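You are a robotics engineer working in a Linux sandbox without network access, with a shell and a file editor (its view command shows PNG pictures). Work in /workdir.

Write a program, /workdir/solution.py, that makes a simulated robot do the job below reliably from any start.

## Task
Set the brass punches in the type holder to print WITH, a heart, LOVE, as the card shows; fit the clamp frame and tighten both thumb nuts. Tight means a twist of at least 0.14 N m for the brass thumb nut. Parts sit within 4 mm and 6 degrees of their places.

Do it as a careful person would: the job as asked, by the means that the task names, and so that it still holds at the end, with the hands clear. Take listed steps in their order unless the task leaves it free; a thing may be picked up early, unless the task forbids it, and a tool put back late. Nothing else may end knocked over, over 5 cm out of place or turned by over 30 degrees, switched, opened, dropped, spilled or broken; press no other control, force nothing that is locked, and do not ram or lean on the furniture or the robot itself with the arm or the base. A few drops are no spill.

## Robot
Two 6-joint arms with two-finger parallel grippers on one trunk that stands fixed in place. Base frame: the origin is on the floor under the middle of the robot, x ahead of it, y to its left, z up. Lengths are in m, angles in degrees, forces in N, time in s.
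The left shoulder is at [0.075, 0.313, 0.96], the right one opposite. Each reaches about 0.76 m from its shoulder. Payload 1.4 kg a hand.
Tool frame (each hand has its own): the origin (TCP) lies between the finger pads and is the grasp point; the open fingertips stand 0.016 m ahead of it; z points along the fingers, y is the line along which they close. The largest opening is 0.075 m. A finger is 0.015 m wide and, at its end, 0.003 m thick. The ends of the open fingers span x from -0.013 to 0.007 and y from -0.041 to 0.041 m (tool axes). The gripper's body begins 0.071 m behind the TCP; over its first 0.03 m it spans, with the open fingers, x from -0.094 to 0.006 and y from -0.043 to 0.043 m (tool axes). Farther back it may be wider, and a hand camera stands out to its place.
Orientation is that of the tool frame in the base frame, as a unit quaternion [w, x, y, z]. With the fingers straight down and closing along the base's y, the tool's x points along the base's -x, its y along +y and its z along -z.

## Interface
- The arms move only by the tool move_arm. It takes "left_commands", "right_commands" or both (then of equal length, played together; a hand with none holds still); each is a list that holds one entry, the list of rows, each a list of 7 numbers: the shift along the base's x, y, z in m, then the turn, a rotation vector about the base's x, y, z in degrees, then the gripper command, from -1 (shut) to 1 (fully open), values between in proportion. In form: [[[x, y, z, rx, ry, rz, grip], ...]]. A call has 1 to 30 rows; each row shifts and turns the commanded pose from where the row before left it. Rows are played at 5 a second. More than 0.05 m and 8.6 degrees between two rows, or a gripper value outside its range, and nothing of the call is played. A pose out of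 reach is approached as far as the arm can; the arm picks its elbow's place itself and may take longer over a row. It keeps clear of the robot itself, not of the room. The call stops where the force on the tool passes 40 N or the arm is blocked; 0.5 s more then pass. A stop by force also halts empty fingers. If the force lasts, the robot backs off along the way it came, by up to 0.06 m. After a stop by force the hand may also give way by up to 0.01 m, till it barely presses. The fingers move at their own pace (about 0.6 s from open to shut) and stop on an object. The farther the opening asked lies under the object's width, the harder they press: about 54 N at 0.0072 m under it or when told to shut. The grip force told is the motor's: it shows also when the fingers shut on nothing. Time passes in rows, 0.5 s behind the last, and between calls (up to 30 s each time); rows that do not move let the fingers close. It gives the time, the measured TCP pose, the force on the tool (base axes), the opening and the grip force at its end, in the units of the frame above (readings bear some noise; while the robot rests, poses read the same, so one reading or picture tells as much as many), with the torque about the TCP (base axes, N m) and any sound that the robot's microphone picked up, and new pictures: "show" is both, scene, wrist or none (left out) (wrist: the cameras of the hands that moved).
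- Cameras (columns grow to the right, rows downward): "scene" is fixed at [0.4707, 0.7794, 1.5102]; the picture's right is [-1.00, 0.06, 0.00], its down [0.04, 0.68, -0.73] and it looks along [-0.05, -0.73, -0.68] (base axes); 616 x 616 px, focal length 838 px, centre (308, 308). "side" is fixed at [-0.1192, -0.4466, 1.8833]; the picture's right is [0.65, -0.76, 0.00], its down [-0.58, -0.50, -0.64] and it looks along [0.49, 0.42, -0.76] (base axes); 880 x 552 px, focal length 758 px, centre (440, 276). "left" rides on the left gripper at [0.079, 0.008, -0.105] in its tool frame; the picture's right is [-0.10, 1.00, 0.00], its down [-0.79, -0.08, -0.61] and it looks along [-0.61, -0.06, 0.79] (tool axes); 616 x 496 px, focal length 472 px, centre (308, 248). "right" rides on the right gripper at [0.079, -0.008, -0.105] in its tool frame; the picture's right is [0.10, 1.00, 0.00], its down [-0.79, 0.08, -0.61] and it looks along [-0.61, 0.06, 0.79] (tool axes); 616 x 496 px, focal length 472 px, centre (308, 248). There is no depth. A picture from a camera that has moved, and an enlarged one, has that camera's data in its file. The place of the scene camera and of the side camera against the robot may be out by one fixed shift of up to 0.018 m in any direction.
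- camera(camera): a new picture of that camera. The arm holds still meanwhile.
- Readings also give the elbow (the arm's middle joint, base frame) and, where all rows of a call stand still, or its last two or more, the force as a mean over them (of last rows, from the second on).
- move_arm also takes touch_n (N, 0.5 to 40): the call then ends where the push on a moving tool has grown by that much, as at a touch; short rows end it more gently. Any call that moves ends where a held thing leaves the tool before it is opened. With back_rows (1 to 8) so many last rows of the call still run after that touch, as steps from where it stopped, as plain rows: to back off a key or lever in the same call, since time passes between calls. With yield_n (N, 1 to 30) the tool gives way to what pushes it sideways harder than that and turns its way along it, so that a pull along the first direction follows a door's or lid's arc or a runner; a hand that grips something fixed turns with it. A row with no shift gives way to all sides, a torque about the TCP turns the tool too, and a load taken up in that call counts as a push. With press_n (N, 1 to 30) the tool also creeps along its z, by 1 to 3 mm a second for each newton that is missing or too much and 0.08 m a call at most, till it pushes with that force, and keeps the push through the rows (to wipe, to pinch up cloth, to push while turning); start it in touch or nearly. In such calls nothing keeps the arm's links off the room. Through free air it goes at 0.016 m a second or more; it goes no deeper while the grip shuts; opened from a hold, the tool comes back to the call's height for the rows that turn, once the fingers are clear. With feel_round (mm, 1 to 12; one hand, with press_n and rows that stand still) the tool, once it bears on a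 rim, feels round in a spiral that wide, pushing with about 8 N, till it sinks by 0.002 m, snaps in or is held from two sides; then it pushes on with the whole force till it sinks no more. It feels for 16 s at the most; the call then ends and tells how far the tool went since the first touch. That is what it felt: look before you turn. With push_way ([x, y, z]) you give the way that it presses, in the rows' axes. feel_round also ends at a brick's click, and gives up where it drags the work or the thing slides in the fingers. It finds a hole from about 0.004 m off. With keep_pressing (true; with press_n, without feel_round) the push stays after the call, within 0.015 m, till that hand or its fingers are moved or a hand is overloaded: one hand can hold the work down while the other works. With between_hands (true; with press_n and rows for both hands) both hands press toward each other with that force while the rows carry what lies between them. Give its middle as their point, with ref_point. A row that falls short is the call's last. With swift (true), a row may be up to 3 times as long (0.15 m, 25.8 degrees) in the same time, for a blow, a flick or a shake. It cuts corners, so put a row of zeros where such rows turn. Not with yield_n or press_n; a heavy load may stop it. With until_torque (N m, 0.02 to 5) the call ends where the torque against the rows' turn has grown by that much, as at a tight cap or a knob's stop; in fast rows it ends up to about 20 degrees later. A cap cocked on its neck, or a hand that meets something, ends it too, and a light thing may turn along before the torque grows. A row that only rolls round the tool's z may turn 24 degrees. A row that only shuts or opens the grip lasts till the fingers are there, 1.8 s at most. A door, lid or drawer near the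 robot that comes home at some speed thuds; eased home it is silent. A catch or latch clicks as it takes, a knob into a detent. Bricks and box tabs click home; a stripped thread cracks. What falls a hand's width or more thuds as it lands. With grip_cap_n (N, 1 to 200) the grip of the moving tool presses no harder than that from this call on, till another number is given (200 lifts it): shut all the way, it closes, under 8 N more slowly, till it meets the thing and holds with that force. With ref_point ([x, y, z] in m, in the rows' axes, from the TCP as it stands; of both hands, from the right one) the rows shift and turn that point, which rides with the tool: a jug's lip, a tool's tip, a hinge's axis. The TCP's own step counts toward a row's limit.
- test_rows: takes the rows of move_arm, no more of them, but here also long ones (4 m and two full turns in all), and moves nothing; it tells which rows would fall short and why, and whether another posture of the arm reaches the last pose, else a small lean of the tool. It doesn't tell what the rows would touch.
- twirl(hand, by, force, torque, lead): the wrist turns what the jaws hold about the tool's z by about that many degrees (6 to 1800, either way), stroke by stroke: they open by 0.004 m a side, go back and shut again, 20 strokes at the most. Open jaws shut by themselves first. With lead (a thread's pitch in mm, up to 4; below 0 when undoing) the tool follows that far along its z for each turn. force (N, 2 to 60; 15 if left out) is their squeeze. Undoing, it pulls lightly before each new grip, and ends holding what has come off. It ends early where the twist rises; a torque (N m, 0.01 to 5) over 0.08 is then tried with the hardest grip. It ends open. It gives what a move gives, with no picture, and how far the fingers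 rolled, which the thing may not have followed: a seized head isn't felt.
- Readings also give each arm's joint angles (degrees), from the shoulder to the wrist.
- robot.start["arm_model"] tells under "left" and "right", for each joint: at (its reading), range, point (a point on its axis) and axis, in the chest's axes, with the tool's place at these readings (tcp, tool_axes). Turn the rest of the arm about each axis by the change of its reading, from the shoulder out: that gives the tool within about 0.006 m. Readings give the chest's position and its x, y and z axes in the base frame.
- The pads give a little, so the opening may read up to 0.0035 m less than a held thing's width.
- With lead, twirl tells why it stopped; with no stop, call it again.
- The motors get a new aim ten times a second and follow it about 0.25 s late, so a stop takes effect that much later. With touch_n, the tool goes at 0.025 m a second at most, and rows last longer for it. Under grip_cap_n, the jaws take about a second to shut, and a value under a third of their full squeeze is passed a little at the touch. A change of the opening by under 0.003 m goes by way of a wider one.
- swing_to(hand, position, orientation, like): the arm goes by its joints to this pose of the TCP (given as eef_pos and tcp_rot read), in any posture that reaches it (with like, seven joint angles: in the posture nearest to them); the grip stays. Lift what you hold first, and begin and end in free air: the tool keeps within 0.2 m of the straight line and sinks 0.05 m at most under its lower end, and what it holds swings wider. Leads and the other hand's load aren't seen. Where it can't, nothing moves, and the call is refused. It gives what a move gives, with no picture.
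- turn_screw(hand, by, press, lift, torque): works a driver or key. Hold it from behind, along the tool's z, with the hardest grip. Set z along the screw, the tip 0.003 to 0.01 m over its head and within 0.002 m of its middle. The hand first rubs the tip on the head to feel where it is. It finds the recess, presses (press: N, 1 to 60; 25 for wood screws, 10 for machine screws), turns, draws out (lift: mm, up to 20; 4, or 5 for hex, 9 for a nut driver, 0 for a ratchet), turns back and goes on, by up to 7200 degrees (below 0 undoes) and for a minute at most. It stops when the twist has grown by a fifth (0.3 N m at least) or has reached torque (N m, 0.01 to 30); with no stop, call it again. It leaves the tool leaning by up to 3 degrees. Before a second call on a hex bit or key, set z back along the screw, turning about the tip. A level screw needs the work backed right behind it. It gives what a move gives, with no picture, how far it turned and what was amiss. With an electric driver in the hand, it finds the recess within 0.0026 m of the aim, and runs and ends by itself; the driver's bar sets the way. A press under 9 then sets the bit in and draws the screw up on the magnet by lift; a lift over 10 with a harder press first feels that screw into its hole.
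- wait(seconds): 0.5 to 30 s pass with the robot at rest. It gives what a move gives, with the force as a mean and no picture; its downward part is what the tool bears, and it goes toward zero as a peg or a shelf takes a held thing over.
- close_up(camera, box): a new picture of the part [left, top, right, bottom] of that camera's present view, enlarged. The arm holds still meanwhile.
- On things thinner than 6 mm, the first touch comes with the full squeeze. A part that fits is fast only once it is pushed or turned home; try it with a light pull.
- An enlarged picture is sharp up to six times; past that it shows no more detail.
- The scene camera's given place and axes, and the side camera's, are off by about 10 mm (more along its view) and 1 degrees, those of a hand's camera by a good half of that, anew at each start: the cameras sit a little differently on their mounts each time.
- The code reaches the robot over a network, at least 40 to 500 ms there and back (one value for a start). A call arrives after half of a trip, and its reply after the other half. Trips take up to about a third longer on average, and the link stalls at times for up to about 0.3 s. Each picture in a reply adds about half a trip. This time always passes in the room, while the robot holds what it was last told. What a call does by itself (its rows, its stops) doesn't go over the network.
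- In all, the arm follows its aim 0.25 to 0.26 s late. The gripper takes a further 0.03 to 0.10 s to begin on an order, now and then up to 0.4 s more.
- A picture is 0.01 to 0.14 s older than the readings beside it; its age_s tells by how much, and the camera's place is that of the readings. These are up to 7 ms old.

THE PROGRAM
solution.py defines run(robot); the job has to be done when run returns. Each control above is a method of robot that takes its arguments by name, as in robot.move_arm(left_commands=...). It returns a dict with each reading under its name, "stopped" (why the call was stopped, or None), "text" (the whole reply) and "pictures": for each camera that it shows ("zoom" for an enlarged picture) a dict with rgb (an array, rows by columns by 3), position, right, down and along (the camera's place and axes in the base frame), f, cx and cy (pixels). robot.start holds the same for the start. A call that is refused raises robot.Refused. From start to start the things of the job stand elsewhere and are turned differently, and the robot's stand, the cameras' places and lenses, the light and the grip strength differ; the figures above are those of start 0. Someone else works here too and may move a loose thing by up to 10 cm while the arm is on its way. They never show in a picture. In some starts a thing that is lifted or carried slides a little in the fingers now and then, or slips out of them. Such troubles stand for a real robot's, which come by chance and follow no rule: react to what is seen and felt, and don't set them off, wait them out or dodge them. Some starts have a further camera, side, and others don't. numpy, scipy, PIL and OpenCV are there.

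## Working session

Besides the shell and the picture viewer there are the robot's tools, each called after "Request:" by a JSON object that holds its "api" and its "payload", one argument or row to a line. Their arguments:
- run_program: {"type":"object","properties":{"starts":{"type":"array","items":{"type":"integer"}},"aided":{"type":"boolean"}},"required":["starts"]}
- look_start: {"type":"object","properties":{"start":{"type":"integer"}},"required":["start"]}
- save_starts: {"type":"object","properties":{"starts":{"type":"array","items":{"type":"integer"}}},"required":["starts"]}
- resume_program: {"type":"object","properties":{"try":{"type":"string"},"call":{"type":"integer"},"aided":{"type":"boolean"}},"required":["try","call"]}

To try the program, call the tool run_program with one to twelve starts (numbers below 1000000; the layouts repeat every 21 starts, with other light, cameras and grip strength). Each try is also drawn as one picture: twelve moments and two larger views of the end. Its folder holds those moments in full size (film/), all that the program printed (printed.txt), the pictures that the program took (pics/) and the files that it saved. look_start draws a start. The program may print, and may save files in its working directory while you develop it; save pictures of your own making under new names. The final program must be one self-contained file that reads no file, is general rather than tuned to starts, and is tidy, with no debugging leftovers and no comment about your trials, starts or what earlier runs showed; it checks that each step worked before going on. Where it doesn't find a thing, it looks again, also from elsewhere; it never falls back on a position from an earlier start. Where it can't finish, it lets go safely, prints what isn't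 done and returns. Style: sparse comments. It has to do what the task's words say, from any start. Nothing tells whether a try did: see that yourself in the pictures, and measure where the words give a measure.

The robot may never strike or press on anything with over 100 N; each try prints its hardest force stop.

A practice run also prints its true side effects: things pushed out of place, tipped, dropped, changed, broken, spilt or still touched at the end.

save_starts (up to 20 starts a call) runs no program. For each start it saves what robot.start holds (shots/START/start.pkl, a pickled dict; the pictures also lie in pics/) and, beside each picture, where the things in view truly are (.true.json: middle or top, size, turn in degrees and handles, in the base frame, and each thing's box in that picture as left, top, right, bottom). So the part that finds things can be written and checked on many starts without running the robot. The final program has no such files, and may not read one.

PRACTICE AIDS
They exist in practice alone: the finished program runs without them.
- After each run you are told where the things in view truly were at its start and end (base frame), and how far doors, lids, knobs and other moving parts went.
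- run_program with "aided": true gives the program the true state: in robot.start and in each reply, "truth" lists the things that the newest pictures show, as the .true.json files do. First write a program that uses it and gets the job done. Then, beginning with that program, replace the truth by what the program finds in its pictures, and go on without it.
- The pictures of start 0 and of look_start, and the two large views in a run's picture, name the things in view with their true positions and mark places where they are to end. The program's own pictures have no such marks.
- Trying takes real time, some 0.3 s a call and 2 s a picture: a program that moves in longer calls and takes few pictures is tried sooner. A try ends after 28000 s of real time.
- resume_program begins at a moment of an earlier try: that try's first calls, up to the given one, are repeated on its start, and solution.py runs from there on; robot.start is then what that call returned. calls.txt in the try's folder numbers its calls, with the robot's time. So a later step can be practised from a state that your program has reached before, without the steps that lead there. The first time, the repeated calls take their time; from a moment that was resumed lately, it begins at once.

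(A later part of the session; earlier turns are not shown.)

```bash
cd /workdir; wc -l src/*.py dev/*.py; ls runs | tail -20
```

```text
   132 src/a_geom.py
   198 src/b_shapes.py
   307 src/c_view.py
   130 src/d_map.py
   109 src/e_arm.py
   304 src/f_world.py
   256 src/g_plan.py
   299 src/h_job.py
    45 dev/ba.py
    25 dev/ba2.py
    17 dev/card_dbg.py
    13 dev/ck.py
    18 dev/col.py
    32 dev/dv.py
    31 dev/e1.py
    35 dev/e2.py
    36 dev/e3.py
    26 dev/err.py
    44 dev/exp_base.py
    38 dev/f1.py
    19 dev/f2.py
    20 dev/fing.py
    24 dev/glyph.py
    12 dev/h1.py
    39 dev/jobtail.py
    24 dev/joint.py
    37 dev/kin.py
    22 dev/m2.py
    25 dev/m3.py
    36 dev/m4.py
    36 dev/m5.py
     8 dev/m6.py
    23 dev/m7.py
    26 dev/m_punch.py
    14 dev/obs_dump.py
    29 dev/ov.py
    68 dev/p1.py
     8 dev/plot.py
    38 dev/replay.py
     7 dev/sub.py
    12 dev/t1.py
    13 dev/t2.py
    19 dev/t3.py
    19 dev/t4.py
    18 dev/t5.py
    17 dev/t6.py
     9 dev/t7.py
    33 dev/t8.py
    61 dev/tail.py
   100 dev/vis0.py
    25 dev/x4.py
    41 dev/x5.py
    37 dev/xbase.py
     6 dev/y1.py
     7 dev/y2.py
     7 dev/y3.py
    24 dev/z1.py
    26 dev/z1a.py
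    39 dev/z1b.py
    35 dev/z1c.py
     7 dev/z1d.py
    24 dev/z1e.py
  3189 total
011_start10
011_start15
011_start17
011_start19
011_start2
011_start4
011_start7
012_start0
013_start0
013_start17
013_start3
013_start5
014_start0
015_start1
015_start8
016_start1
017_start0
017_start1
018_start0
018_start1
```

```bash
cd /workdir; cat src/h_job.py
```

```text
# ---------------------------------------------------------------- the job

TWIST = 0.22
SLIDES = [shift(x, 0, z) @ about(0.011 * Z, turn(Y, angle))
          for angle, z, x in grid([0, -10, 10, -22, 22], [0, 0.002, 0.005], [0, -0.002, 0.002])[1:]]


class Job:
    def __init__(self, robot):
        self.robot, self.world = robot, World(robot)
        self.map, self.planner, self.right = self.world.map, Planner(self.world), self.world.arms["right"]
        self.row, self.nuts, self.tight, self.origin = [], {}, set(), None

    def loose(self, shape):
        """The loose things that are, or may be, of a shape; the likeliest first."""
        known = self.world.get(shape)
        if known or shape.radius > 0.03:
            return [known] * bool(known)
        maybe = [t for t in self.map.things if t.shape is shape or (shape.glyph and t.shape.glyph and not t.named)]
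        return sorted(maybe, key=lambda t: abs(width_of(t.shape) - width_of(shape)) + 0.0005 * t.moves)

    def find(self, shape):
        for _ in range(3):
            if not self.loose(shape):
                self.world.survey(lambda: self.loose(shape))
        if not self.loose(shape):
            raise Trouble("a part is nowhere to be seen")
        return self.loose(shape)[0]

    def look(self, arm, thing):
        """Measures a thing afresh with a hand's camera; gives the view, or None if it does not show there."""
        if thing not in self.map.things:
            return None
        self.map.loosen(thing, [0.002, 0.002, 0.0003, 0, 0, 0.0005 / thing.shape.radius])
        view = self.world.scan(arm.side, thing.middle, 0.05)
        return view if thing in view.seen else None

    def look_again(self, arm, thing):
        """Looks from higher up, and for a thing that does not show there, all round."""
        arm.travel(shift(z=0.05) @ arm.pose)
        view = self.look(arm, thing)
        if not view:
            self.map.remove(thing)
            self.world.scan(arm.side)
        return view

    def check_hold(self, arm, view):
        """Measures how the held thing sits in the fingers; tells whether it could."""
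        tool = self.world.aim(view).hand.T
        T = self.world.measure(view, arm.held, [tool @ slide @ arm.in_hand for slide in SLIDES])
        if T is not None:
            arm.in_hand = inv(tool) @ T
        return T is not None

    # ------------------------------------------------------------ picking up and setting down

    def take(self, thing, plan):
        arm, grasp = plan.arm, plan.grasp
        back, failure = shift(z=-HOVER * (1 if small(thing) else 1.5)), (thing, arm, grasp.kind)
        self.planner.failures[failure] += 0.02
        arm.asked = plan.spread if small(thing) else 0.075
        arm.travel(thing.T @ grasp.pick @ back)
        if not self.look(arm, thing):
            self.planner.failures[failure] += 0.4
            self.look_again(arm, thing)
            return False
        goal, arm.asked = thing.T @ grasp.pick, plan.spread
        off = between(arm.pose, goal @ back)
        if norm(off[:3]) > 0.008 or norm(off[3:]) > 0.1 or reach(arm.side, goal) < -3 or np.isinf(
                self.planner.crowding(thing, goal, grasp.width, plan.spread, 0.0005)):
            return False
        if arm.go(goal @ shift(z=-0.028), within=0.0015) and arm.go(goal, within=0.0008):
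            arm.grip(0)
            if max(0.003, grasp.width - 0.006) < arm.opening < grasp.width + 0.009:
                self.map.remove(thing)
                self.origin = plan._replace(release=arm.pose @ inv(grasp.hold))
                arm.held, arm.in_hand, arm.least = thing, inv(grasp.hold), max(0.002, grasp.width - 0.0075)
                arm.push(0.028 * Z, step=0.007)
                return True
            arm.grip(plan.spread)
        self.planner.failures[failure] += 0.5
        arm.go(goal @ back)
        return False

    def let_go(self, arm, gap=0.01):
        thing, arm.held = arm.held, None
        thing.T = arm.pose @ arm.in_hand
        arm.grip(min(0.075, arm.opening + 0.002 + gap))
        arm.go(arm.pose @ shift(z=-HOVER), step=0.008)
        return thing

    def set_down(self, plan, floor=TABLE):
        arm, thing = plan.arm, plan.arm.held
        arm.travel(shift(z=0.035) @ plan.release @ plan.grasp.hold)
        view = self.world.scan(arm.side, apply(plan.release, thing.shape.middle), 0.05)
        self.check_hold(arm, view)
        tools = [plan.release @ inv(arm.in_hand), plan.release @ plan.grasp.hold]
        tools = [grounded(thing.shape, tool @ arm.in_hand, floor - 0.0003) @ inv(arm.in_hand) for tool in tools]
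        tool = tools[int(np.isinf(strain(arm.side, shift(z=0.002) @ tools[0])))]
        arm.go(shift(z=0.01) @ tool, within=0.003)
        arm.go(tool, 0.004, 0.001, 2)
        T = self.let_go(arm).T
        self.map.put(thing, flat(*T[:2, 3], heading(T[:3, 0]), floor) if tilt(T) < 45 else T)
        self.look(arm, thing)

    def put_back(self):
        self.set_down(self.origin, max(TABLE, apply(self.origin.release, self.origin.arm.held.shape.corners)[:, 2].min()))

    def shuttle(self, thing):
        """Brings a small thing a step nearer to being fitted; if it is hemmed in, a neighbour goes first."""
        spares = [shape for name, shape in PUNCHES.items() if name not in ROW]
        others = [t for t in self.map.things if small(t) and t is not thing and t.moves < 6
                  and not (t.named and t.shape in spares) and norm(t.middle - thing.middle) < 0.16]
        for each in [thing] + sorted(others, key=lambda t: norm(t.middle - thing.middle) + 0.1 * t.moves):
            plan = each.moves < 9 and self.planner.shuttle(each)
            if plan:
                if self.take(each, plan):
                    each.moves += 1
                    self.set_down(plan)
                return
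        raise Trouble("a part cannot be taken where it lies")

    def fetch(self, thing):
        """Takes a small thing as it is needed for fitting, or works toward that; tells whether it is in the hand."""
        ready = tilt(thing.T) < 14 and (thing.named or thing.shape is NUT)
        plans = self.planner.holds(self.right, thing, fitting_grasps(thing.shape)) if ready else []
        if plans and plans[0].cost < 1:
            return self.take(thing, plans[0])
        self.shuttle(thing)
        return False

    # ------------------------------------------------------------ the steps

    def bring_holder(self, holder):
        planner = self.planner
        loose, (crowded,) = planner.in_the_way(planner.bench.T[None])
        if crowded.any():
            return self.shuttle(loose[crowded.argmax()])
        plan = planner.transfer(holder, planner.bench.T)
        if not plan:
            raise Trouble("the holder cannot be brought within reach")
        if self.take(holder, plan):
            self.set_down(plan)

    def sight(self, arm, holder):
        """Measures the holder, the end of its row and the held part in one view; tells whether the holder is there."""
        view = self.look(arm, holder)
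        if view:
            self.check_hold(arm, view)
            for punch in self.row[-1:] * (len(self.row) < len(ROW)):
                T = self.world.measure(self.world.aim(view), punch)
                if T is not None:
                    self.world.fitted[punch][0, 3] = (inv(holder.T) @ T)[0, 3]
        return bool(view)

    def seat(self, arm, holder, goal, depth):
        """Lowers the held part onto a pose in the holder, shifting it about while it hangs by over a depth."""
        height = lambda: (inv(holder.T) @ arm.pose @ arm.in_hand)[2, 3] - goal[2, 3]
        along, across = holder.T[:3, 0], holder.T[:3, 1]
        arm.push(-(height() + 0.002) * Z)
        for way in (1.5 * across, 1.5 * along, 2.5 * across, 2.5 * (across - along), 2.5 * (across + along)):
            if height() > depth:
                arm.push(way * MM - 0.0007 * Z, -2 * way * MM, way * MM, step=0.0008)
        return height() < depth

    def set_punch(self, punch, holder):
        arm, fitted, width = self.right, self.world.fitted, width_of(punch.shape)
        flip = turn(Z, 0 if arm.in_hand[0, 0] > 0 else 180)
        gap = 0.0022 if len(self.row) < len(ROW) - 1 else 0.0013

        def goal(back, up=0.0):
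            end = fitted[self.row[-1]][0, 3] - width_of(self.row[-1].shape) / 2 if self.row else POCKET_END * MM
            return shift(end - width / 2 - back, 0, POCKET_FLOOR * MM + up) @ flip

        tool = lambda back, up: holder.T @ goal(back, up) @ inv(arm.in_hand)
        arm.travel(tool(0.005, 0.034))
        for _ in range(3):
            if not self.sight(arm, holder) or reach(arm.side, tool(0, 0)) < -2 or tilt(tool(0, 0)) < 160:
                break
            arm.go(tool(0.005, 0.028), within=0.0015)
            arm.go(tool(gap + 0.0015, 0.009), within=0.002)
            self.sight(arm, holder)
            arm.go(tool(gap, 0.0075), within=0.0004)
            if self.seat(arm, holder, goal(gap), 0.0025):
                self.pack(arm, holder, goal(0))
                self.let_go(arm, 0.008)
                return self.confirm_punch(punch, holder, goal(0))
            arm.go(tool(0.005, 0.034))
        self.put_back()

    @staticmethod
    def pack(arm, holder, goal):
        """Slides the held punch up to its neighbour, and so closes the row."""
        lack = lambda: goal[0, 3] - (inv(holder.T) @ arm.pose @ arm.in_hand)[0, 3]
        arm.push(0.001 * Z + (np.clip(lack(), 0, 0.004) + 0.003) * holder.T[:3, 0], step=0.0015)
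        for _ in range(2):
            if lack() > -0.0005:
                arm.push(0.0015 * holder.T[:3, 0])

    def confirm_punch(self, punch, holder, goal):
        self.map.put(punch, punch.T, 0.0015)
        if not self.look(self.right, punch) and not self.look_again(self.right, punch):
            return
        seat = inv(holder.T) @ punch.T
        if gap_between(punch.shape, seat, goal) < 0.0035:
            self.map.remove(punch)
            self.world.fitted[punch] = shift(seat[0, 3] - goal[0, 3]) @ goal
            self.row.append(punch)

    def fit_frame(self, frame, holder):
        seat = shift(z=FRAME_SEAT * MM)
        plan = self.planner.transfer(frame, holder.T @ shift(z=0.002) @ seat)
        if not plan:
            raise Trouble("the frame cannot be brought onto the holder")
        if not self.take(frame, plan):
            return
        arm = plan.arm
        tool = lambda aside, up: holder.T @ shift(0, aside, up) @ seat @ inv(arm.in_hand)
        aside = min((0.04, -0.04), key=lambda y: strain(arm.side, tool(y, 0.03)) + 5 * abs(y + 0.04 * MM))
        for _ in range(3):
            arm.travel(tool(aside, 0.03))
            if not self.sight(arm, holder):
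                break
            arm.go(tool(0, 0.028), within=0.001)
            arm.go(tool(0, 0.02), within=0.0004)
            if self.seat(arm, holder, shift(z=0.002) @ seat, 0.003):
                self.let_go(arm, 0.012)
                return self.confirm_frame(arm, frame, holder, seat)
            arm.go(tool(0, 0.03))
        self.put_back()

    def confirm_frame(self, arm, frame, holder, seat):
        frame.T = holder.T @ seat
        T = self.world.measure(self.world.view(arm.side), frame, [shift(z=z) @ frame.T for z in (0.004, 0.009, 0.015)])
        if T is not None and gap_between(FRAME, T, frame.T) < 0.004:
            holder.shape = self.world.base = CLAMPED

    def set_nut(self, nut, holder, stud):
        arm = self.right
        spins = turn(Z, np.arange(0, 360, 10))
        tools = holder.T @ shift(stud * MM, 0, STUD_TOP * MM) @ spins @ inv(arm.in_hand)
        spin = spins[np.argmin(strain("right", tools) + abs(joints("right", tools)[:, 5]) / 1000)]
        tool = lambda up: holder.T @ shift(stud * MM, 0, STUD_TOP * MM + up) @ spin @ inv(arm.in_hand)
        arm.travel(tool(0.02))
        if not self.sight(arm, holder):
            return self.put_back()
        arm.go(tool(0.006), within=0.001)
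        self.sight(arm, holder)
        arm.go(tool(0.002), within=0.0005)
        arm.push(-0.006 * Z)
        self.nuts[stud] = nut

    def step(self):
        """Does the next thing that is needed; tells whether there was any."""
        world, planner = self.world, self.planner
        holder = self.find(world.base)
        off_bench = lambda: not planner.bench or gap_between(HOLDER, holder.T, planner.bench.T) > 0.015
        if off_bench():
            if world.base is HOLDER:
                self.find(FRAME)
            planner.choose_bench()
        if off_bench():
            self.bring_holder(holder)
        elif len(self.row) < len(ROW):
            punch = self.find(PUNCHES[ROW[len(self.row)]])
            if self.fetch(punch):
                self.set_punch(punch, holder)
        elif world.base is HOLDER:
            self.fit_frame(self.find(FRAME), holder)
        elif len(self.nuts) < 1:
            nut = self.find(NUT)
            if self.fetch(nut):
                self.set_nut(nut, holder, next(stud for stud in (STUD, -STUD) if stud not in self.nuts))
        else:
            return False
        return True

    def recover(self):
        for arm in self.world.arms.values():
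            if arm.held:
                arm.held = None
                arm.travel(shift(z=0.04) @ arm.pose)
                arm.grip(0.075)
                self.world.scan(arm.side)

    def begin(self):
        for arm in self.world.arms.values():
            self.world.calibrate(arm)
        self.world.chart_table(self.world.survey())

    def work(self, more=lambda: True):
        for _ in range(150):
            try:
                if not more() or not self.step():
                    return
            except Slipped:
                self.recover()
```

```bash
cd /workdir; cat src/g_plan.py
```

```text
# ---------------------------------------------------------------- grasps

HOVER = 0.04
GRASP = [("pick", float, (4, 4)), ("hold", float, (4, 4)), ("width", float), ("cost", float), ("kind", int)]
TIP = A([(6, 0, 16), (-4.5, 0, 16)]) * MM
PAD = A([p for p in grid(np.arange(-27, 6.1, 1.5), [0], np.arange(-8, 16.1, 1.5)) if p[0] > 0.95 * p[2] - 20]) * MM
OUTPOSTS = np.r_[grid([-4, 6], [-18, 18], [16]), grid([-31, -12], [-23, 23], [-12]), grid([-94, -43], [-43, 0, 43], [-61]),
                 grid([62, 96], [-24, 0, 24], [-87, -125])] * MM


def tips_at(x, y, z, yaw, lean=0.0):
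    """The tool with its tips over a place (in mm), their lower corner at that height."""
    T = tool_at((0, 0, 0), yaw, lean)
    corners = apply(T, TIP)
    return pose(A([x, y, z]) * MM - [*corners.mean(0)[:2], corners[:, 2].min()]) @ T


def punch_grasps(shape):
    a, grasps = width_of(shape) / 2, []
    choices = grid(np.arange(-102, 103, 6), np.arange(-9, 10, 3) * MM, np.arange(8.5, 24, 3) * MM)
    tools = tool_at(np.c_[choices[:, 1], 0 * choices[:, 1], choices[:, 2]], 0, choices[:, 0]) @ shift(-MM, 0, -0.011)
    x, _, z = np.moveaxis(apply(tools, PAD), -1, 0)
    for yaw, half, width in ((0, a, 0.018), (180, a, 0.018), (90, 0.009, 2 * a), (270, 0.009, 2 * a)):
        area = 2.25 * ((abs(x) < half) & (z > 0) & (z < 0.022)).sum(1)
        on_flange = ((abs(x) < half + 0.0015) & (z < 0.008)).any(1) & (yaw % 180 == 0)
        grasps += [(turn(Z, yaw) @ tools[k],) * 2 + (width, 0.4 * ramp(area[k], 150, 40) + 8 * abs(choices[k, 1]),
                                                     1000 * yaw + choices[k, 0])
                   for k in np.flatnonzero((area > 40) & ~on_flange)]
    return grasps


def holder_grasps():
    """Over its whole width, or by its nearer wall with the hand leaning outward."""
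    grasps = []
    for kind, (yaw, lean) in enumerate(grid([0, 180], [-24, -12, 0, 12, 24, 36])):
        grasps.append((tips_at(0, 0, 3, yaw, lean),) * 2 + (0.048, 0, kind))
        for slant in range(0, 36, 5):
            at = shift(0, -0.0185, 0.0116 - 0.007 * np.sin(np.radians(slant)))
            grasps.append((at @ turn(X, slant) @ tips_at(0, 0, 0, yaw, lean), tips_at(0, -18.7, 10.5, yaw, lean),
                           0.0105, 0.4 + abs(lean) / 40 + slant / 100, 100 + kind))
    return grasps


@functools.lru_cache(None)
def grasps_of(shape):
    if shape in (HOLDER, CLAMPED):
        grasps = holder_grasps()
    elif shape is FRAME:
        grasps = [(shift(y=0.022, z=-MM * (1 - min(slant, 1) * 1.5)) @ turn(X, slant) @ tips_at(x, -22, -1, yaw, lean),) * 2
                  + (0.044, abs(x) / 80 + slant / 20, k) for k, (x, yaw, lean, slant) in
                  enumerate(grid([-24, 0, 24], [0, 180], range(-24, 43, 6), [0, 5, 9]))]
    elif shape is NUT:
        grasps = [(tips_at(0, 0, 2.2, yaw, lean),) * 2 + (0.0218, 0, k)
                  for k, (yaw, lean) in enumerate(grid(range(0, 360, 20), range(-24, 43, 12)))]
    else:
        grasps = punch_grasps(shape)
    return np.rec.array(grasps, GRASP)


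@functools.lru_cache(None)
def fitting_grasps(shape):
    """Upright grasps for the holder; a punch juts out past the fingers toward its neighbour."""
    if shape is NUT:
        return grasps_of(NUT)[grasps_of(NUT).hold[:, 2, 2] < -0.999]
    tool = tips_at(width_of(shape) / 2 / MM - 8.2, 0, 9.5, 180)
    flips = (0, 180) if shape in [PUNCHES[k] for k in "IHO"] else (0,)
    return np.rec.array([(turn(Z, flip) @ tool,) * 2 + (0.018, 0, -1 - flip) for flip in flips], GRASP)


def slanted(thing, grasps, angles):
    """The same grasps, also taken askew: the thing turns as the fingers shut."""
    sets = [grasps.copy() for _ in angles]
    for each, angle in zip(sets, angles):
        each.pick = inv(thing.T) @ about(thing.middle, turn(Z, angle)) @ thing.T @ grasps.pick
        each.cost += abs(angle) / 25
    return np.concatenate(sets).view(np.recarray)


def grounded(shape, T, floor=TABLE):
    T = T.copy()
    T[..., 2, 3] += floor - apply(T, shape.corners)[..., 2].min(-1)
    return T


def clears_table(poses):
    corners = np.r_[TIP, A([(-94, 0, -61), (96, 0, -87), (96, 0, -125)]) * MM]
    return (apply(poses, corners)[..., 2] - A([1.5, 1.5, 6, 8, 8]) * MM).min(-1) > TABLE


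def strain(side, poses):
    """The cost of holding the hand so: endless beyond reach or in the table."""
    margin = np.minimum(reach(side, poses), reach(side, poses @ shift(z=-HOVER)))
    cost = 0.3 * ramp(margin, 14, 0) + 0.15 * ((180 - tilt(poses)) / 45) ** 2
    return np.where((margin > 0.5) & clears_table(poses), cost, np.inf)


# ---------------------------------------------------------------- plans

Plan = collections.namedtuple("Plan", "cost arm grasp spread release")


class Planner:
    def __init__(self, world):
        self.world, self.bench = world, None
        self.failures = collections.Counter()

    def crowding(self, thing, tool, width, spread, least=0.0012):
        """The cost of what stands near the hand as it comes to a pose and shuts."""
        way = A([tool @ shift(z=-back) for back in (0, 0.012, 0.025, HOVER)])
        P = np.r_[apply(way, gripper(round(spread / MM)).skin).reshape(-1, 3),
                  apply(tool, gripper(round(width / MM)).skin)]
        room = self.world.room(P, [thing], 0.008).min()
        return 0.6 * ramp(room, 0.007, 0) ** 2 if room > least and P[:, 2].min() > TABLE - 0.002 + least else np.inf

    def approach(self, thing, grasp, T):
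        """The cost of a grasp among the neighbours, and the opening to come with."""
        body = thing.shape.solids[-1] if small(thing) else A([[0, 0, 0]])
        span = max(grasp.width, 2 * abs(apply(inv(grasp.pick), body)[:, 1]).max() * small(thing))
        return min((self.crowding(thing, T @ grasp.pick, grasp.width, span + gap) + cost, span + gap)
                   for gap, cost in ((0.012, 0), (0.007, 0.2)))

    def holds(self, arm, thing, grasps):
        """The best usable grasp of each kind, best first."""
        costs, best, tries = grasps.cost + strain(arm.side, thing.T @ grasps.pick), {}, collections.Counter()
        for k in np.argsort(costs)[:np.isfinite(costs).sum()]:
            kind = grasps.kind[k]
            if tries[kind] < 10 and costs[k] < best.get(kind, [np.inf])[0] - 0.05:
                tries[kind] += 1
                cost, spread = self.approach(thing, grasps[k], thing.T)
                if costs[k] + cost < best.get(kind, [np.inf])[0]:
                    best[kind] = Plan(costs[k] + cost, arm, grasps[k], spread, None)
        plans = [p._replace(cost=p.cost + self.failures[thing, arm, p.grasp.kind]) for p in best.values()]
        return sorted(plans, key=lambda p: p.cost)

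    def spots(self, thing):
        """Free places on the table and their costs."""
        world = self.world
        P = grid(np.arange(0.25, 0.68, 0.011), np.arange(-0.6, 0.5, 0.011), [TABLE + 0.003])
        room = np.min([world.room(P, [thing], 0.05), world.lookup(world.to_clutter, P) - 0.005,
                       world.lookup(world.to_edge, P) + 0.006, self.bench.distance(P) - 0.006], 0)
        cost = 0.5 * ramp(room, 0.045, 0.02) + 0.6 * norm(P - place(self.bench.T), axis=1)
        return P[room > 0.026], cost[room > 0.026]

    def prospects(self, thing, poses):
        """About how many moves a thing will still need from each of some poses that are alike in tilt."""
        if tilt(poses[0]) > 45:
            grasps = grasps_of(thing.shape)
            upright = np.any([clears_table(self.rocked(thing, flat(0, 0), grasps, share) @ grasps.hold)
                              for share in (-1, 1)], 0)
            grasps = grasps[upright & clears_table(poses[0] @ grasps.hold)]
            holds = grasps.hold[np.unique(grasps.kind, return_index=True)[1]]
            return np.min([1.5 + self.awkward(thing, side, poses @ G) for side in SHOULDER for G in holds] +
                          [2.5 + 2 * poses[:, 0, 3]], 0)
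        flips = (0,) if thing.named or thing.shape is NUT else (0, 180)
        beyond = np.maximum(norm((place(poses) - SHOULDER["right"])[:, :2], axis=1) - 0.45, 0)
        holds = fitting_grasps(thing.shape).hold[::1 + 3 * (thing.shape is NUT)]
        return np.mean([np.min([self.awkward(thing, "right", poses @ turn(Z, flip) @ G) for G in holds] +
                               [1.2 + 2 * beyond], 0) for flip in flips], 0)

    def awkward(self, thing, side, tools):
        """Strain, and a rough measure of crowding, for many poses of the hand."""
        costs = strain(side, tools)
        usable = np.isfinite(costs)
        if usable.any():
            room = self.world.room(apply(tools[usable], OUTPOSTS), [thing], 0.01).min(-1)
            costs[usable] += np.where(room > 0.003, 0.3 * ramp(room, 0.01, 0.003), np.inf)
        return costs

    @staticmethod
    def rocked(thing, poses, grasps, share):
        """Poses tipped about the closing axis by a share of the angle from which the thing surely falls back."""
        axis = grasps.hold[..., :3, 1]
        half_base = np.where(abs(axis[..., 1]) > 0.5, width_of(thing.shape) / 2, 0.013)
        limit = 0.66 * np.degrees(np.arctan(half_base / 0.0103))
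        return grounded(thing.shape, poses @ pose(R=rot(share * limit[..., None] * axis)))

    def shuttle(self, thing):
        """The best move of a small thing to a place from which it is easier to fit."""
        spots, costs = self.spots(thing)
        if not len(spots):
            return None
        keep = np.unique(np.r_[np.argsort(costs)[:45], np.argsort(costs)[::len(costs) // 45 + 1]])
        yaws = np.arange(0, 360, 15)
        upright = (pose(spots[keep])[:, None] @ turn(Z, yaws)).reshape(-1, 4, 4)
        faces, options = [upright], []
        if tilt(thing.T) > 65:
            faces.append(upright @ pose(R=thing.T[:3, :3]) @ pose(-thing.shape.middle))
        holds = [plan for arm in self.world.arms.values() for plan in self.holds(
            arm, thing, slanted(thing, grasps_of(thing.shape), (0, -12, 12, -24, 24) if thing.shape.glyph else (0,)))]
        for landings in (grounded(thing.shape, face) for face in faces):
            values = self.prospects(thing, landings) + np.repeat(costs[keep], len(yaws))
            shares = (0, -0.5, 0.5, -0.75, 0.75, -1, 1) if tilt(landings[0]) < 45 < tilt(thing.T) else (0,)
            for plan, share in ((plan, share) for plan in holds for share in shares):
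                if clears_table(self.rocked(thing, landings[0], plan.grasp, share) @ plan.grasp.hold):
                    poses = self.rocked(thing, landings, plan.grasp, share)
                    totals = plan.cost + values + strain(plan.arm.side, poses @ plan.grasp.hold) + 0.3 * share ** 2
                    options += [plan._replace(cost=totals[k], release=poses[k]) for k in np.argsort(totals)[:80:2]]
        return self.cheapest(thing, options)

    def cheapest(self, thing, options):
        best = None
        for plan in sorted(options, key=lambda p: p.cost)[:1500]:
            if plan.cost >= (best.cost - 0.03 if best else np.inf):
                break
            width = plan.grasp.width
            cost = plan.cost + self.crowding(thing, plan.release @ plan.grasp.hold, width, width + 0.01)
            if cost < (best.cost if best else np.inf):
                best = plan._replace(cost=cost)
        return best

    def transfers(self, thing, goals):
        """For each goal of a large thing the cost of the best way to bring it there, and those ways."""
        holds = [plan for arm in self.world.arms.values() for plan in self.holds(arm, thing, grasps_of(thing.shape))]
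        costs = [plan.cost + strain(plan.arm.side, goals @ plan.grasp.hold) for plan in holds]
        return holds, A(costs).reshape(len(holds), len(goals))

    def transfer(self, thing, goal):
        holds, costs = self.transfers(thing, goal[None])
        return self.cheapest(thing, [plan._replace(cost=cost, release=goal) for plan, (cost,) in zip(holds, costs)])

    def in_the_way(self, poses, margin=0.028):
        """The loose small things, and which of them a holder at each pose would crowd."""
        loose = [t for t in self.world.map.things if small(t)]
        local = apply(inv(poses), A([t.middle for t in loose]).reshape(-1, 3))
        return loose, norm(np.maximum(abs(local[..., :2]) - [0.113, 0.024], 0), axis=-1) < margin

    def choose_bench(self):
        """Picks the place where the holder is worked on: in upright reach of the right hand."""
        world, holder, frame = self.world, self.world.holder, self.world.get(FRAME)
        choices = grid(np.arange(0.26, 0.56, 0.006), np.arange(-0.56, 0.05, 0.012), range(-114, -65, 6))
        poses = np.r_[[holder.T], pose(np.c_[choices[:, :2], np.full(len(choices), TABLE)]) @ turn(Z, choices[:, 2])]
        cost = np.where(np.arange(len(poses)) == 0, -1.0, abs(heading(poses[:, :3, 0]) + 90) / 120) - poses[:, 1, 3]
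        for x, yaw in ((-62, 180), (62, 180), *grid([-STUD, STUD], [90, 30, 150])):
            tools = poses @ tips_at(x, 0, 20, 0) @ turn(Z, -yaw)
            cost += strain("right", tools) / 3
        keep = np.isfinite(cost)
        poses, cost = poses[keep], cost[keep]
        rim_points = apply(poses, dotted(rim(113, 24, 3), 12)[0])
        movable = [t for t in world.things if small(t) or t is holder]
        room = np.minimum(world.room(rim_points, movable, 0.04), world.lookup(world.to_clutter, rim_points)).min(1)
        edge = world.lookup(world.to_edge, rim_points * 0.8 + 0.2 * place(poses)[:, None]).min(1)
        sweep = apply(poses, np.concatenate([circle(x, 103, 98, 24) for x in (-STUD, STUD)]) * MM)
        cost += 1.5 * ramp(room, 0.025, 0.008) + 2 * ramp(room, 0.01, 0.004) + ramp(edge, 0.03, 0.005) + 0.7 * self.in_the_way(poses)[1].sum(1)
        cost += np.where((room > 0.004) & (edge > 0.006) & (world.room(sweep).min(1) > 0), 0, np.inf)
        order = np.argsort(cost)[:min(600, np.isfinite(cost).sum())]
        poses, cost = poses[order], cost[order]
        moved = norm(place(poses) - place(holder.T), axis=1) > 1e-6
        cost += moved * np.minimum(self.transfers(holder, poses)[1].min(0, initial=5), 5)
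        if frame:
            cost += np.minimum(self.transfers(frame, poses @ shift(z=0.02))[1].min(0, initial=5), 5)
        if not len(poses):
            raise Trouble("there is no room for the holder within reach")
        self.bench = Thing(HOLDER, poses[cost.argmin()])
        return cost.min()
```

```bash
cd /workdir; cat src/a_geom.py src/e_arm.py
```

```text
"""Sets the punches of WITH (heart) LOVE in the type holder, fits the clamp frame and tightens both nuts."""
import collections
import functools

import cv2
import numpy as np
from scipy.spatial import ConvexHull
from scipy.spatial.transform import Rotation

A = np.array
norm = np.linalg.norm
X, Y, Z = np.eye(3)
MM = 1e-3
TABLE = 0.76


# ---------------------------------------------------------------- poses

def unit(v):
    return v / (norm(v, axis=-1, keepdims=True) + 1e-12)


def rot(v):
    return Rotation.from_rotvec(np.array(v, float), degrees=True).as_matrix()


def rotvec(R):
    return Rotation.from_matrix(R[..., :3, :3]).as_rotvec(degrees=True)


def pose(p=(0, 0, 0), R=np.eye(3)):
    p, R = np.asarray(p, float), np.asarray(R, float)
    T = np.zeros(np.broadcast_shapes(p.shape[:-1], R.shape[:-2]) + (4, 4))
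    T[..., :3, :3], T[..., :3, 3], T[..., 3, 3] = R, p, 1
    return T


def turn(axis, angle):
    return pose(R=rot(np.multiply.outer(angle, axis)))


def shift(x=0.0, y=0.0, z=0.0):
    return pose([x, y, z])


def flat(x, y, yaw=0.0, z=TABLE):
    return shift(x, y, z) @ turn(Z, yaw)


def place(T):
    return T[..., :3, 3]


def apply(T, P):
    return P @ np.swapaxes(T[..., :3, :3], -1, -2) + (T[..., None, :3, 3] if T.ndim > 2 else T[:3, 3])


def about(p, T):
    return pose(p) @ T @ pose(-p)


def heading(v):
    return np.degrees(np.arctan2(v[..., 1], v[..., 0]))


def tilt(T):
    return np.degrees(np.arccos(np.clip(T[..., 2, 2], -1, 1)))


def nudged(T, twist):
    return pose(place(T) + twist[:3], rot(np.degrees(twist[3:])) @ T[:3, :3])


def between(T0, T1):
    return np.r_[place(T1) - place(T0), np.radians(rotvec(T1[:3, :3] @ T0[:3, :3].T))]


def grid(*axes):
    return np.stack(np.meshgrid(*axes, indexing="ij"), -1).reshape(-1, len(axes))


inv = np.linalg.inv


# ---------------------------------------------------------------- arm kinematics

SHOULDER = {"left": A([0.06, 0.3, 0.96]), "right": A([0.06, -0.3, 0.96])}
UPPER_ARM, FOREARM, WRIST, HAND, HAND_OFFSET, ELBOW_BEND = 0.264, 0.2522, 0.0737, 0.1666, 0.044, 13.76
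JOINT_LOW = A([-120, -60, ELBOW_BEND + 8, -88, -88, -118])
JOINT_HIGH = A([120, 118, 170, 88, 88, 118])
DOWN = turn(Y, 180)


def joints(side, T):
    x, z = T[..., :3, 0], T[..., :3, 2]
    w = place(T) - HAND * z - HAND_OFFSET * x - SHOULDER[side]
    out = unit(w * [1, 1, 0])
    pitch = np.arctan2((z * out).sum(-1), z[..., 2]) % (2 * np.pi)
    r, h = (w * out).sum(-1) - 0.02 - WRIST * np.sin(pitch), w[..., 2] - WRIST * np.cos(pitch)
    elbow = np.arccos(np.clip((r * r + h * h - UPPER_ARM ** 2 - FOREARM ** 2) / (2 * UPPER_ARM * FOREARM), -1, 1))
    lift = np.arctan2(r, h) - np.arctan2(FOREARM * np.sin(elbow), UPPER_ARM + FOREARM * np.cos(elbow))
    elbow = elbow + np.radians(ELBOW_BEND)
    x0 = out * np.cos(pitch)[..., None] - Z * np.sin(pitch)[..., None]
    swing = np.arcsin(np.clip((z * np.cross(Z, out)).sum(-1), -1, 1))
    roll = np.arctan2((np.cross(x0, x) * z).sum(-1), (x0 * x).sum(-1))
    return np.degrees(np.stack([np.radians(heading(w)), lift, elbow, pitch - lift - elbow, swing, roll], -1))


def reach(side, T):
    """Degrees left to the nearest joint limit; below zero the pose is out of reach."""
    q = joints(side, T)
    return np.minimum(q - JOINT_LOW, JOINT_HIGH - q).min(-1)


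def chain(side, q):
    """Points on the six joint axes, those axes, and the tool's pose."""
    out, across = rot(q[0] * Z)[:, :2].T
    way = lambda a: rot(a * across)[:, 2]
    pitch = q[1:4].sum()
    links = [SHOULDER[side], 0.02 * out, UPPER_ARM * way(q[1]), FOREARM * way(q[1] + q[2] - ELBOW_BEND),
             WRIST * way(pitch), 0 * Z]
    points = np.cumsum(links, 0)
    z = rot(-q[4] * way(pitch + 90)) @ way(pitch)
    x = rot(q[5] * z) @ way(pitch + 90)
    tool = pose(points[-1] + HAND * z + HAND_OFFSET * x, np.c_[x, np.cross(z, x), z])
    return points, A([Z, across, across, across, -way(pitch + 90), z]), tool


def tool_at(p, yaw=0.0, lean=0.0):
    return pose(p) @ turn(Z, yaw) @ turn(Y, -lean) @ DOWN


# ---------------------------------------------------------------- arms

class Trouble(Exception):
    pass


class Slipped(Trouble):
    pass


class Arm:
    """Moves one hand between true poses."""

    def __init__(self, world, side):
        self.world, self.robot, self.map, self.side = world, world.robot, world.map, side
        self.held, self.in_hand, self.least, self.asked, self.read = None, None, 0.0, 0.075, None
        self.note(self.robot.start)
        self.given_mount = self.mount = inv(self.read) @ camera_of(self.robot.start["pictures"][side])
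        outward = np.sign(SHOULDER[side][1])
        self.home = tool_at(SHOULDER[side] + [0.2, 0.1 * outward, 0.02], 25 * outward)

    def note(self, reply):
        w, x, y, z = reply[self.side + "_tcp_rot"]
        before, self.read = self.read, pose(reply[self.side + "_eef_pos"], Rotation.from_quat([x, y, z, w]).as_matrix())
        self.opening, self.force = reply[self.side + "_opening"], A(reply[self.side + "_force"])
        if before is not None:
            self.map.moved(self.side, joints(self.side, self.read) - joints(self.side, before))
        return reply

    @property
    def pose(self):
        return self.map.tool(self.side, self.read)

    def play(self, rows, **options):
        rows = [[*map(float, row), float(np.clip(self.asked / 0.0375 - 1, -1, 1))] for row in rows]
        for first in range(0, len(rows), 30):
            reply = self.note(self.robot.move_arm(**{self.side + "_commands": [rows[first:first + 30]]}, **options))
            if self.held and self.opening < self.least:
                raise Slipped("the %s hand lost what it held" % self.side)
            if reply["stopped"]:
                break
        return reply

    def follow(self, poses, step=0.045, rest=1, **options):
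        rows, last = [], self.read
        for T in poses:
            read = self.map.reading_for(self.side, T, self.read)
            d, last = between(last, read) * np.repeat([1, 180 / np.pi], 3), read
            count = int(max(norm(d[:3]) / step, norm(d[3:]) / 8.3)) + 1
            rows += [d / count] * count
        return self.play(rows + [np.zeros(6)] * rest, **options)

    def go(self, T, step=0.012, within=0.008, tries=5):
        """A straight move, corrected till the hand is within a tolerance; tells whether nothing held it up."""
        for _ in range(tries):
            stopped = self.follow([T], step)["stopped"]
            off = between(self.pose, T)
            miss = norm(off[:3])
            if stopped or miss > 0.008 or max(miss, norm(off[3:]) * (self.held.shape.radius if self.held else 0)) < within:
                break
        return not stopped and miss < 0.008

    def push(self, *shifts, step=0.003, **options):
        """Shifts the commanded pose, whatever the hand touches."""
        rows = []
        for d in shifts:
            count = int(norm(d) / step) + 1
            rows += [np.r_[d, 0, 0, 0] / count] * count
        return self.play(rows + [np.zeros(6)], **options)

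    def grip(self, opening, **options):
        self.asked = opening
        return self.play([np.zeros(6)], **options)

    def route(self, goal):
        """Poses from here to the goal, no higher than is needed to clear what stands on the table."""
        start = self.pose
        q0, q1 = joints(self.side, start), joints(self.side, goal)
        way = norm(place(goal) - place(start))
        best = None
        for rise in (0, 0.02, 0.045, 0.08, 0.13, 0.19):
            t = np.linspace(0, 1, 3 + int(max(abs(q1 - q0).max() / 6.5, (way + 2.5 * rise) / 0.035)))[:, None]
            edge = min(0.45, rise / (way + 2.5 * rise + 1e-3) + 1e-3)
            s = ramp(t, 0.7 * edge, 1 - 0.7 * edge)
            poses = A([chain(self.side, q)[2] for q in q0 + s * (q1 - q0)])
            poses[:, :3, 3] = place(start) + s * (place(goal) - place(start)) + rise * ramp(
                np.minimum(t, 1 - t), 0, edge) * Z
            for _ in range(25):
                beyond = reach(self.side, poses[1:-1]) < min(2, reach(self.side, goal), reach(self.side, start))
                poses[1:-1, :2, 3] += 0.006 * beyond[:, None] * unit(SHOULDER[self.side] - place(poses[1:-1]))[:, :2]
            room = self.world.room_for_hand(poses, max(self.opening, self.asked), self.held, self.in_hand)
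            lack = (np.minimum(0.02, min(room[0], room[-1]) + 0.1 * np.minimum(t, 1 - t)[:, 0] - 0.002) - room).max()
            if best is None or lack < best[0]:
                best = lack, [*poses[1:-1], goal]
            if lack <= 0:
                break
        return best[1]

    def travel(self, goal):
        for _ in range(3):
            for other in self.world.arms.values():
                if other is not self and norm(place(other.pose) - place(other.home)) > 0.06:
                    other.follow(other.route(other.home))
            if not self.follow(self.route(goal))["stopped"]:
                return
            self.go(shift(z=0.02) @ self.pose)
        raise Trouble("the %s arm is blocked" % self.side)
```

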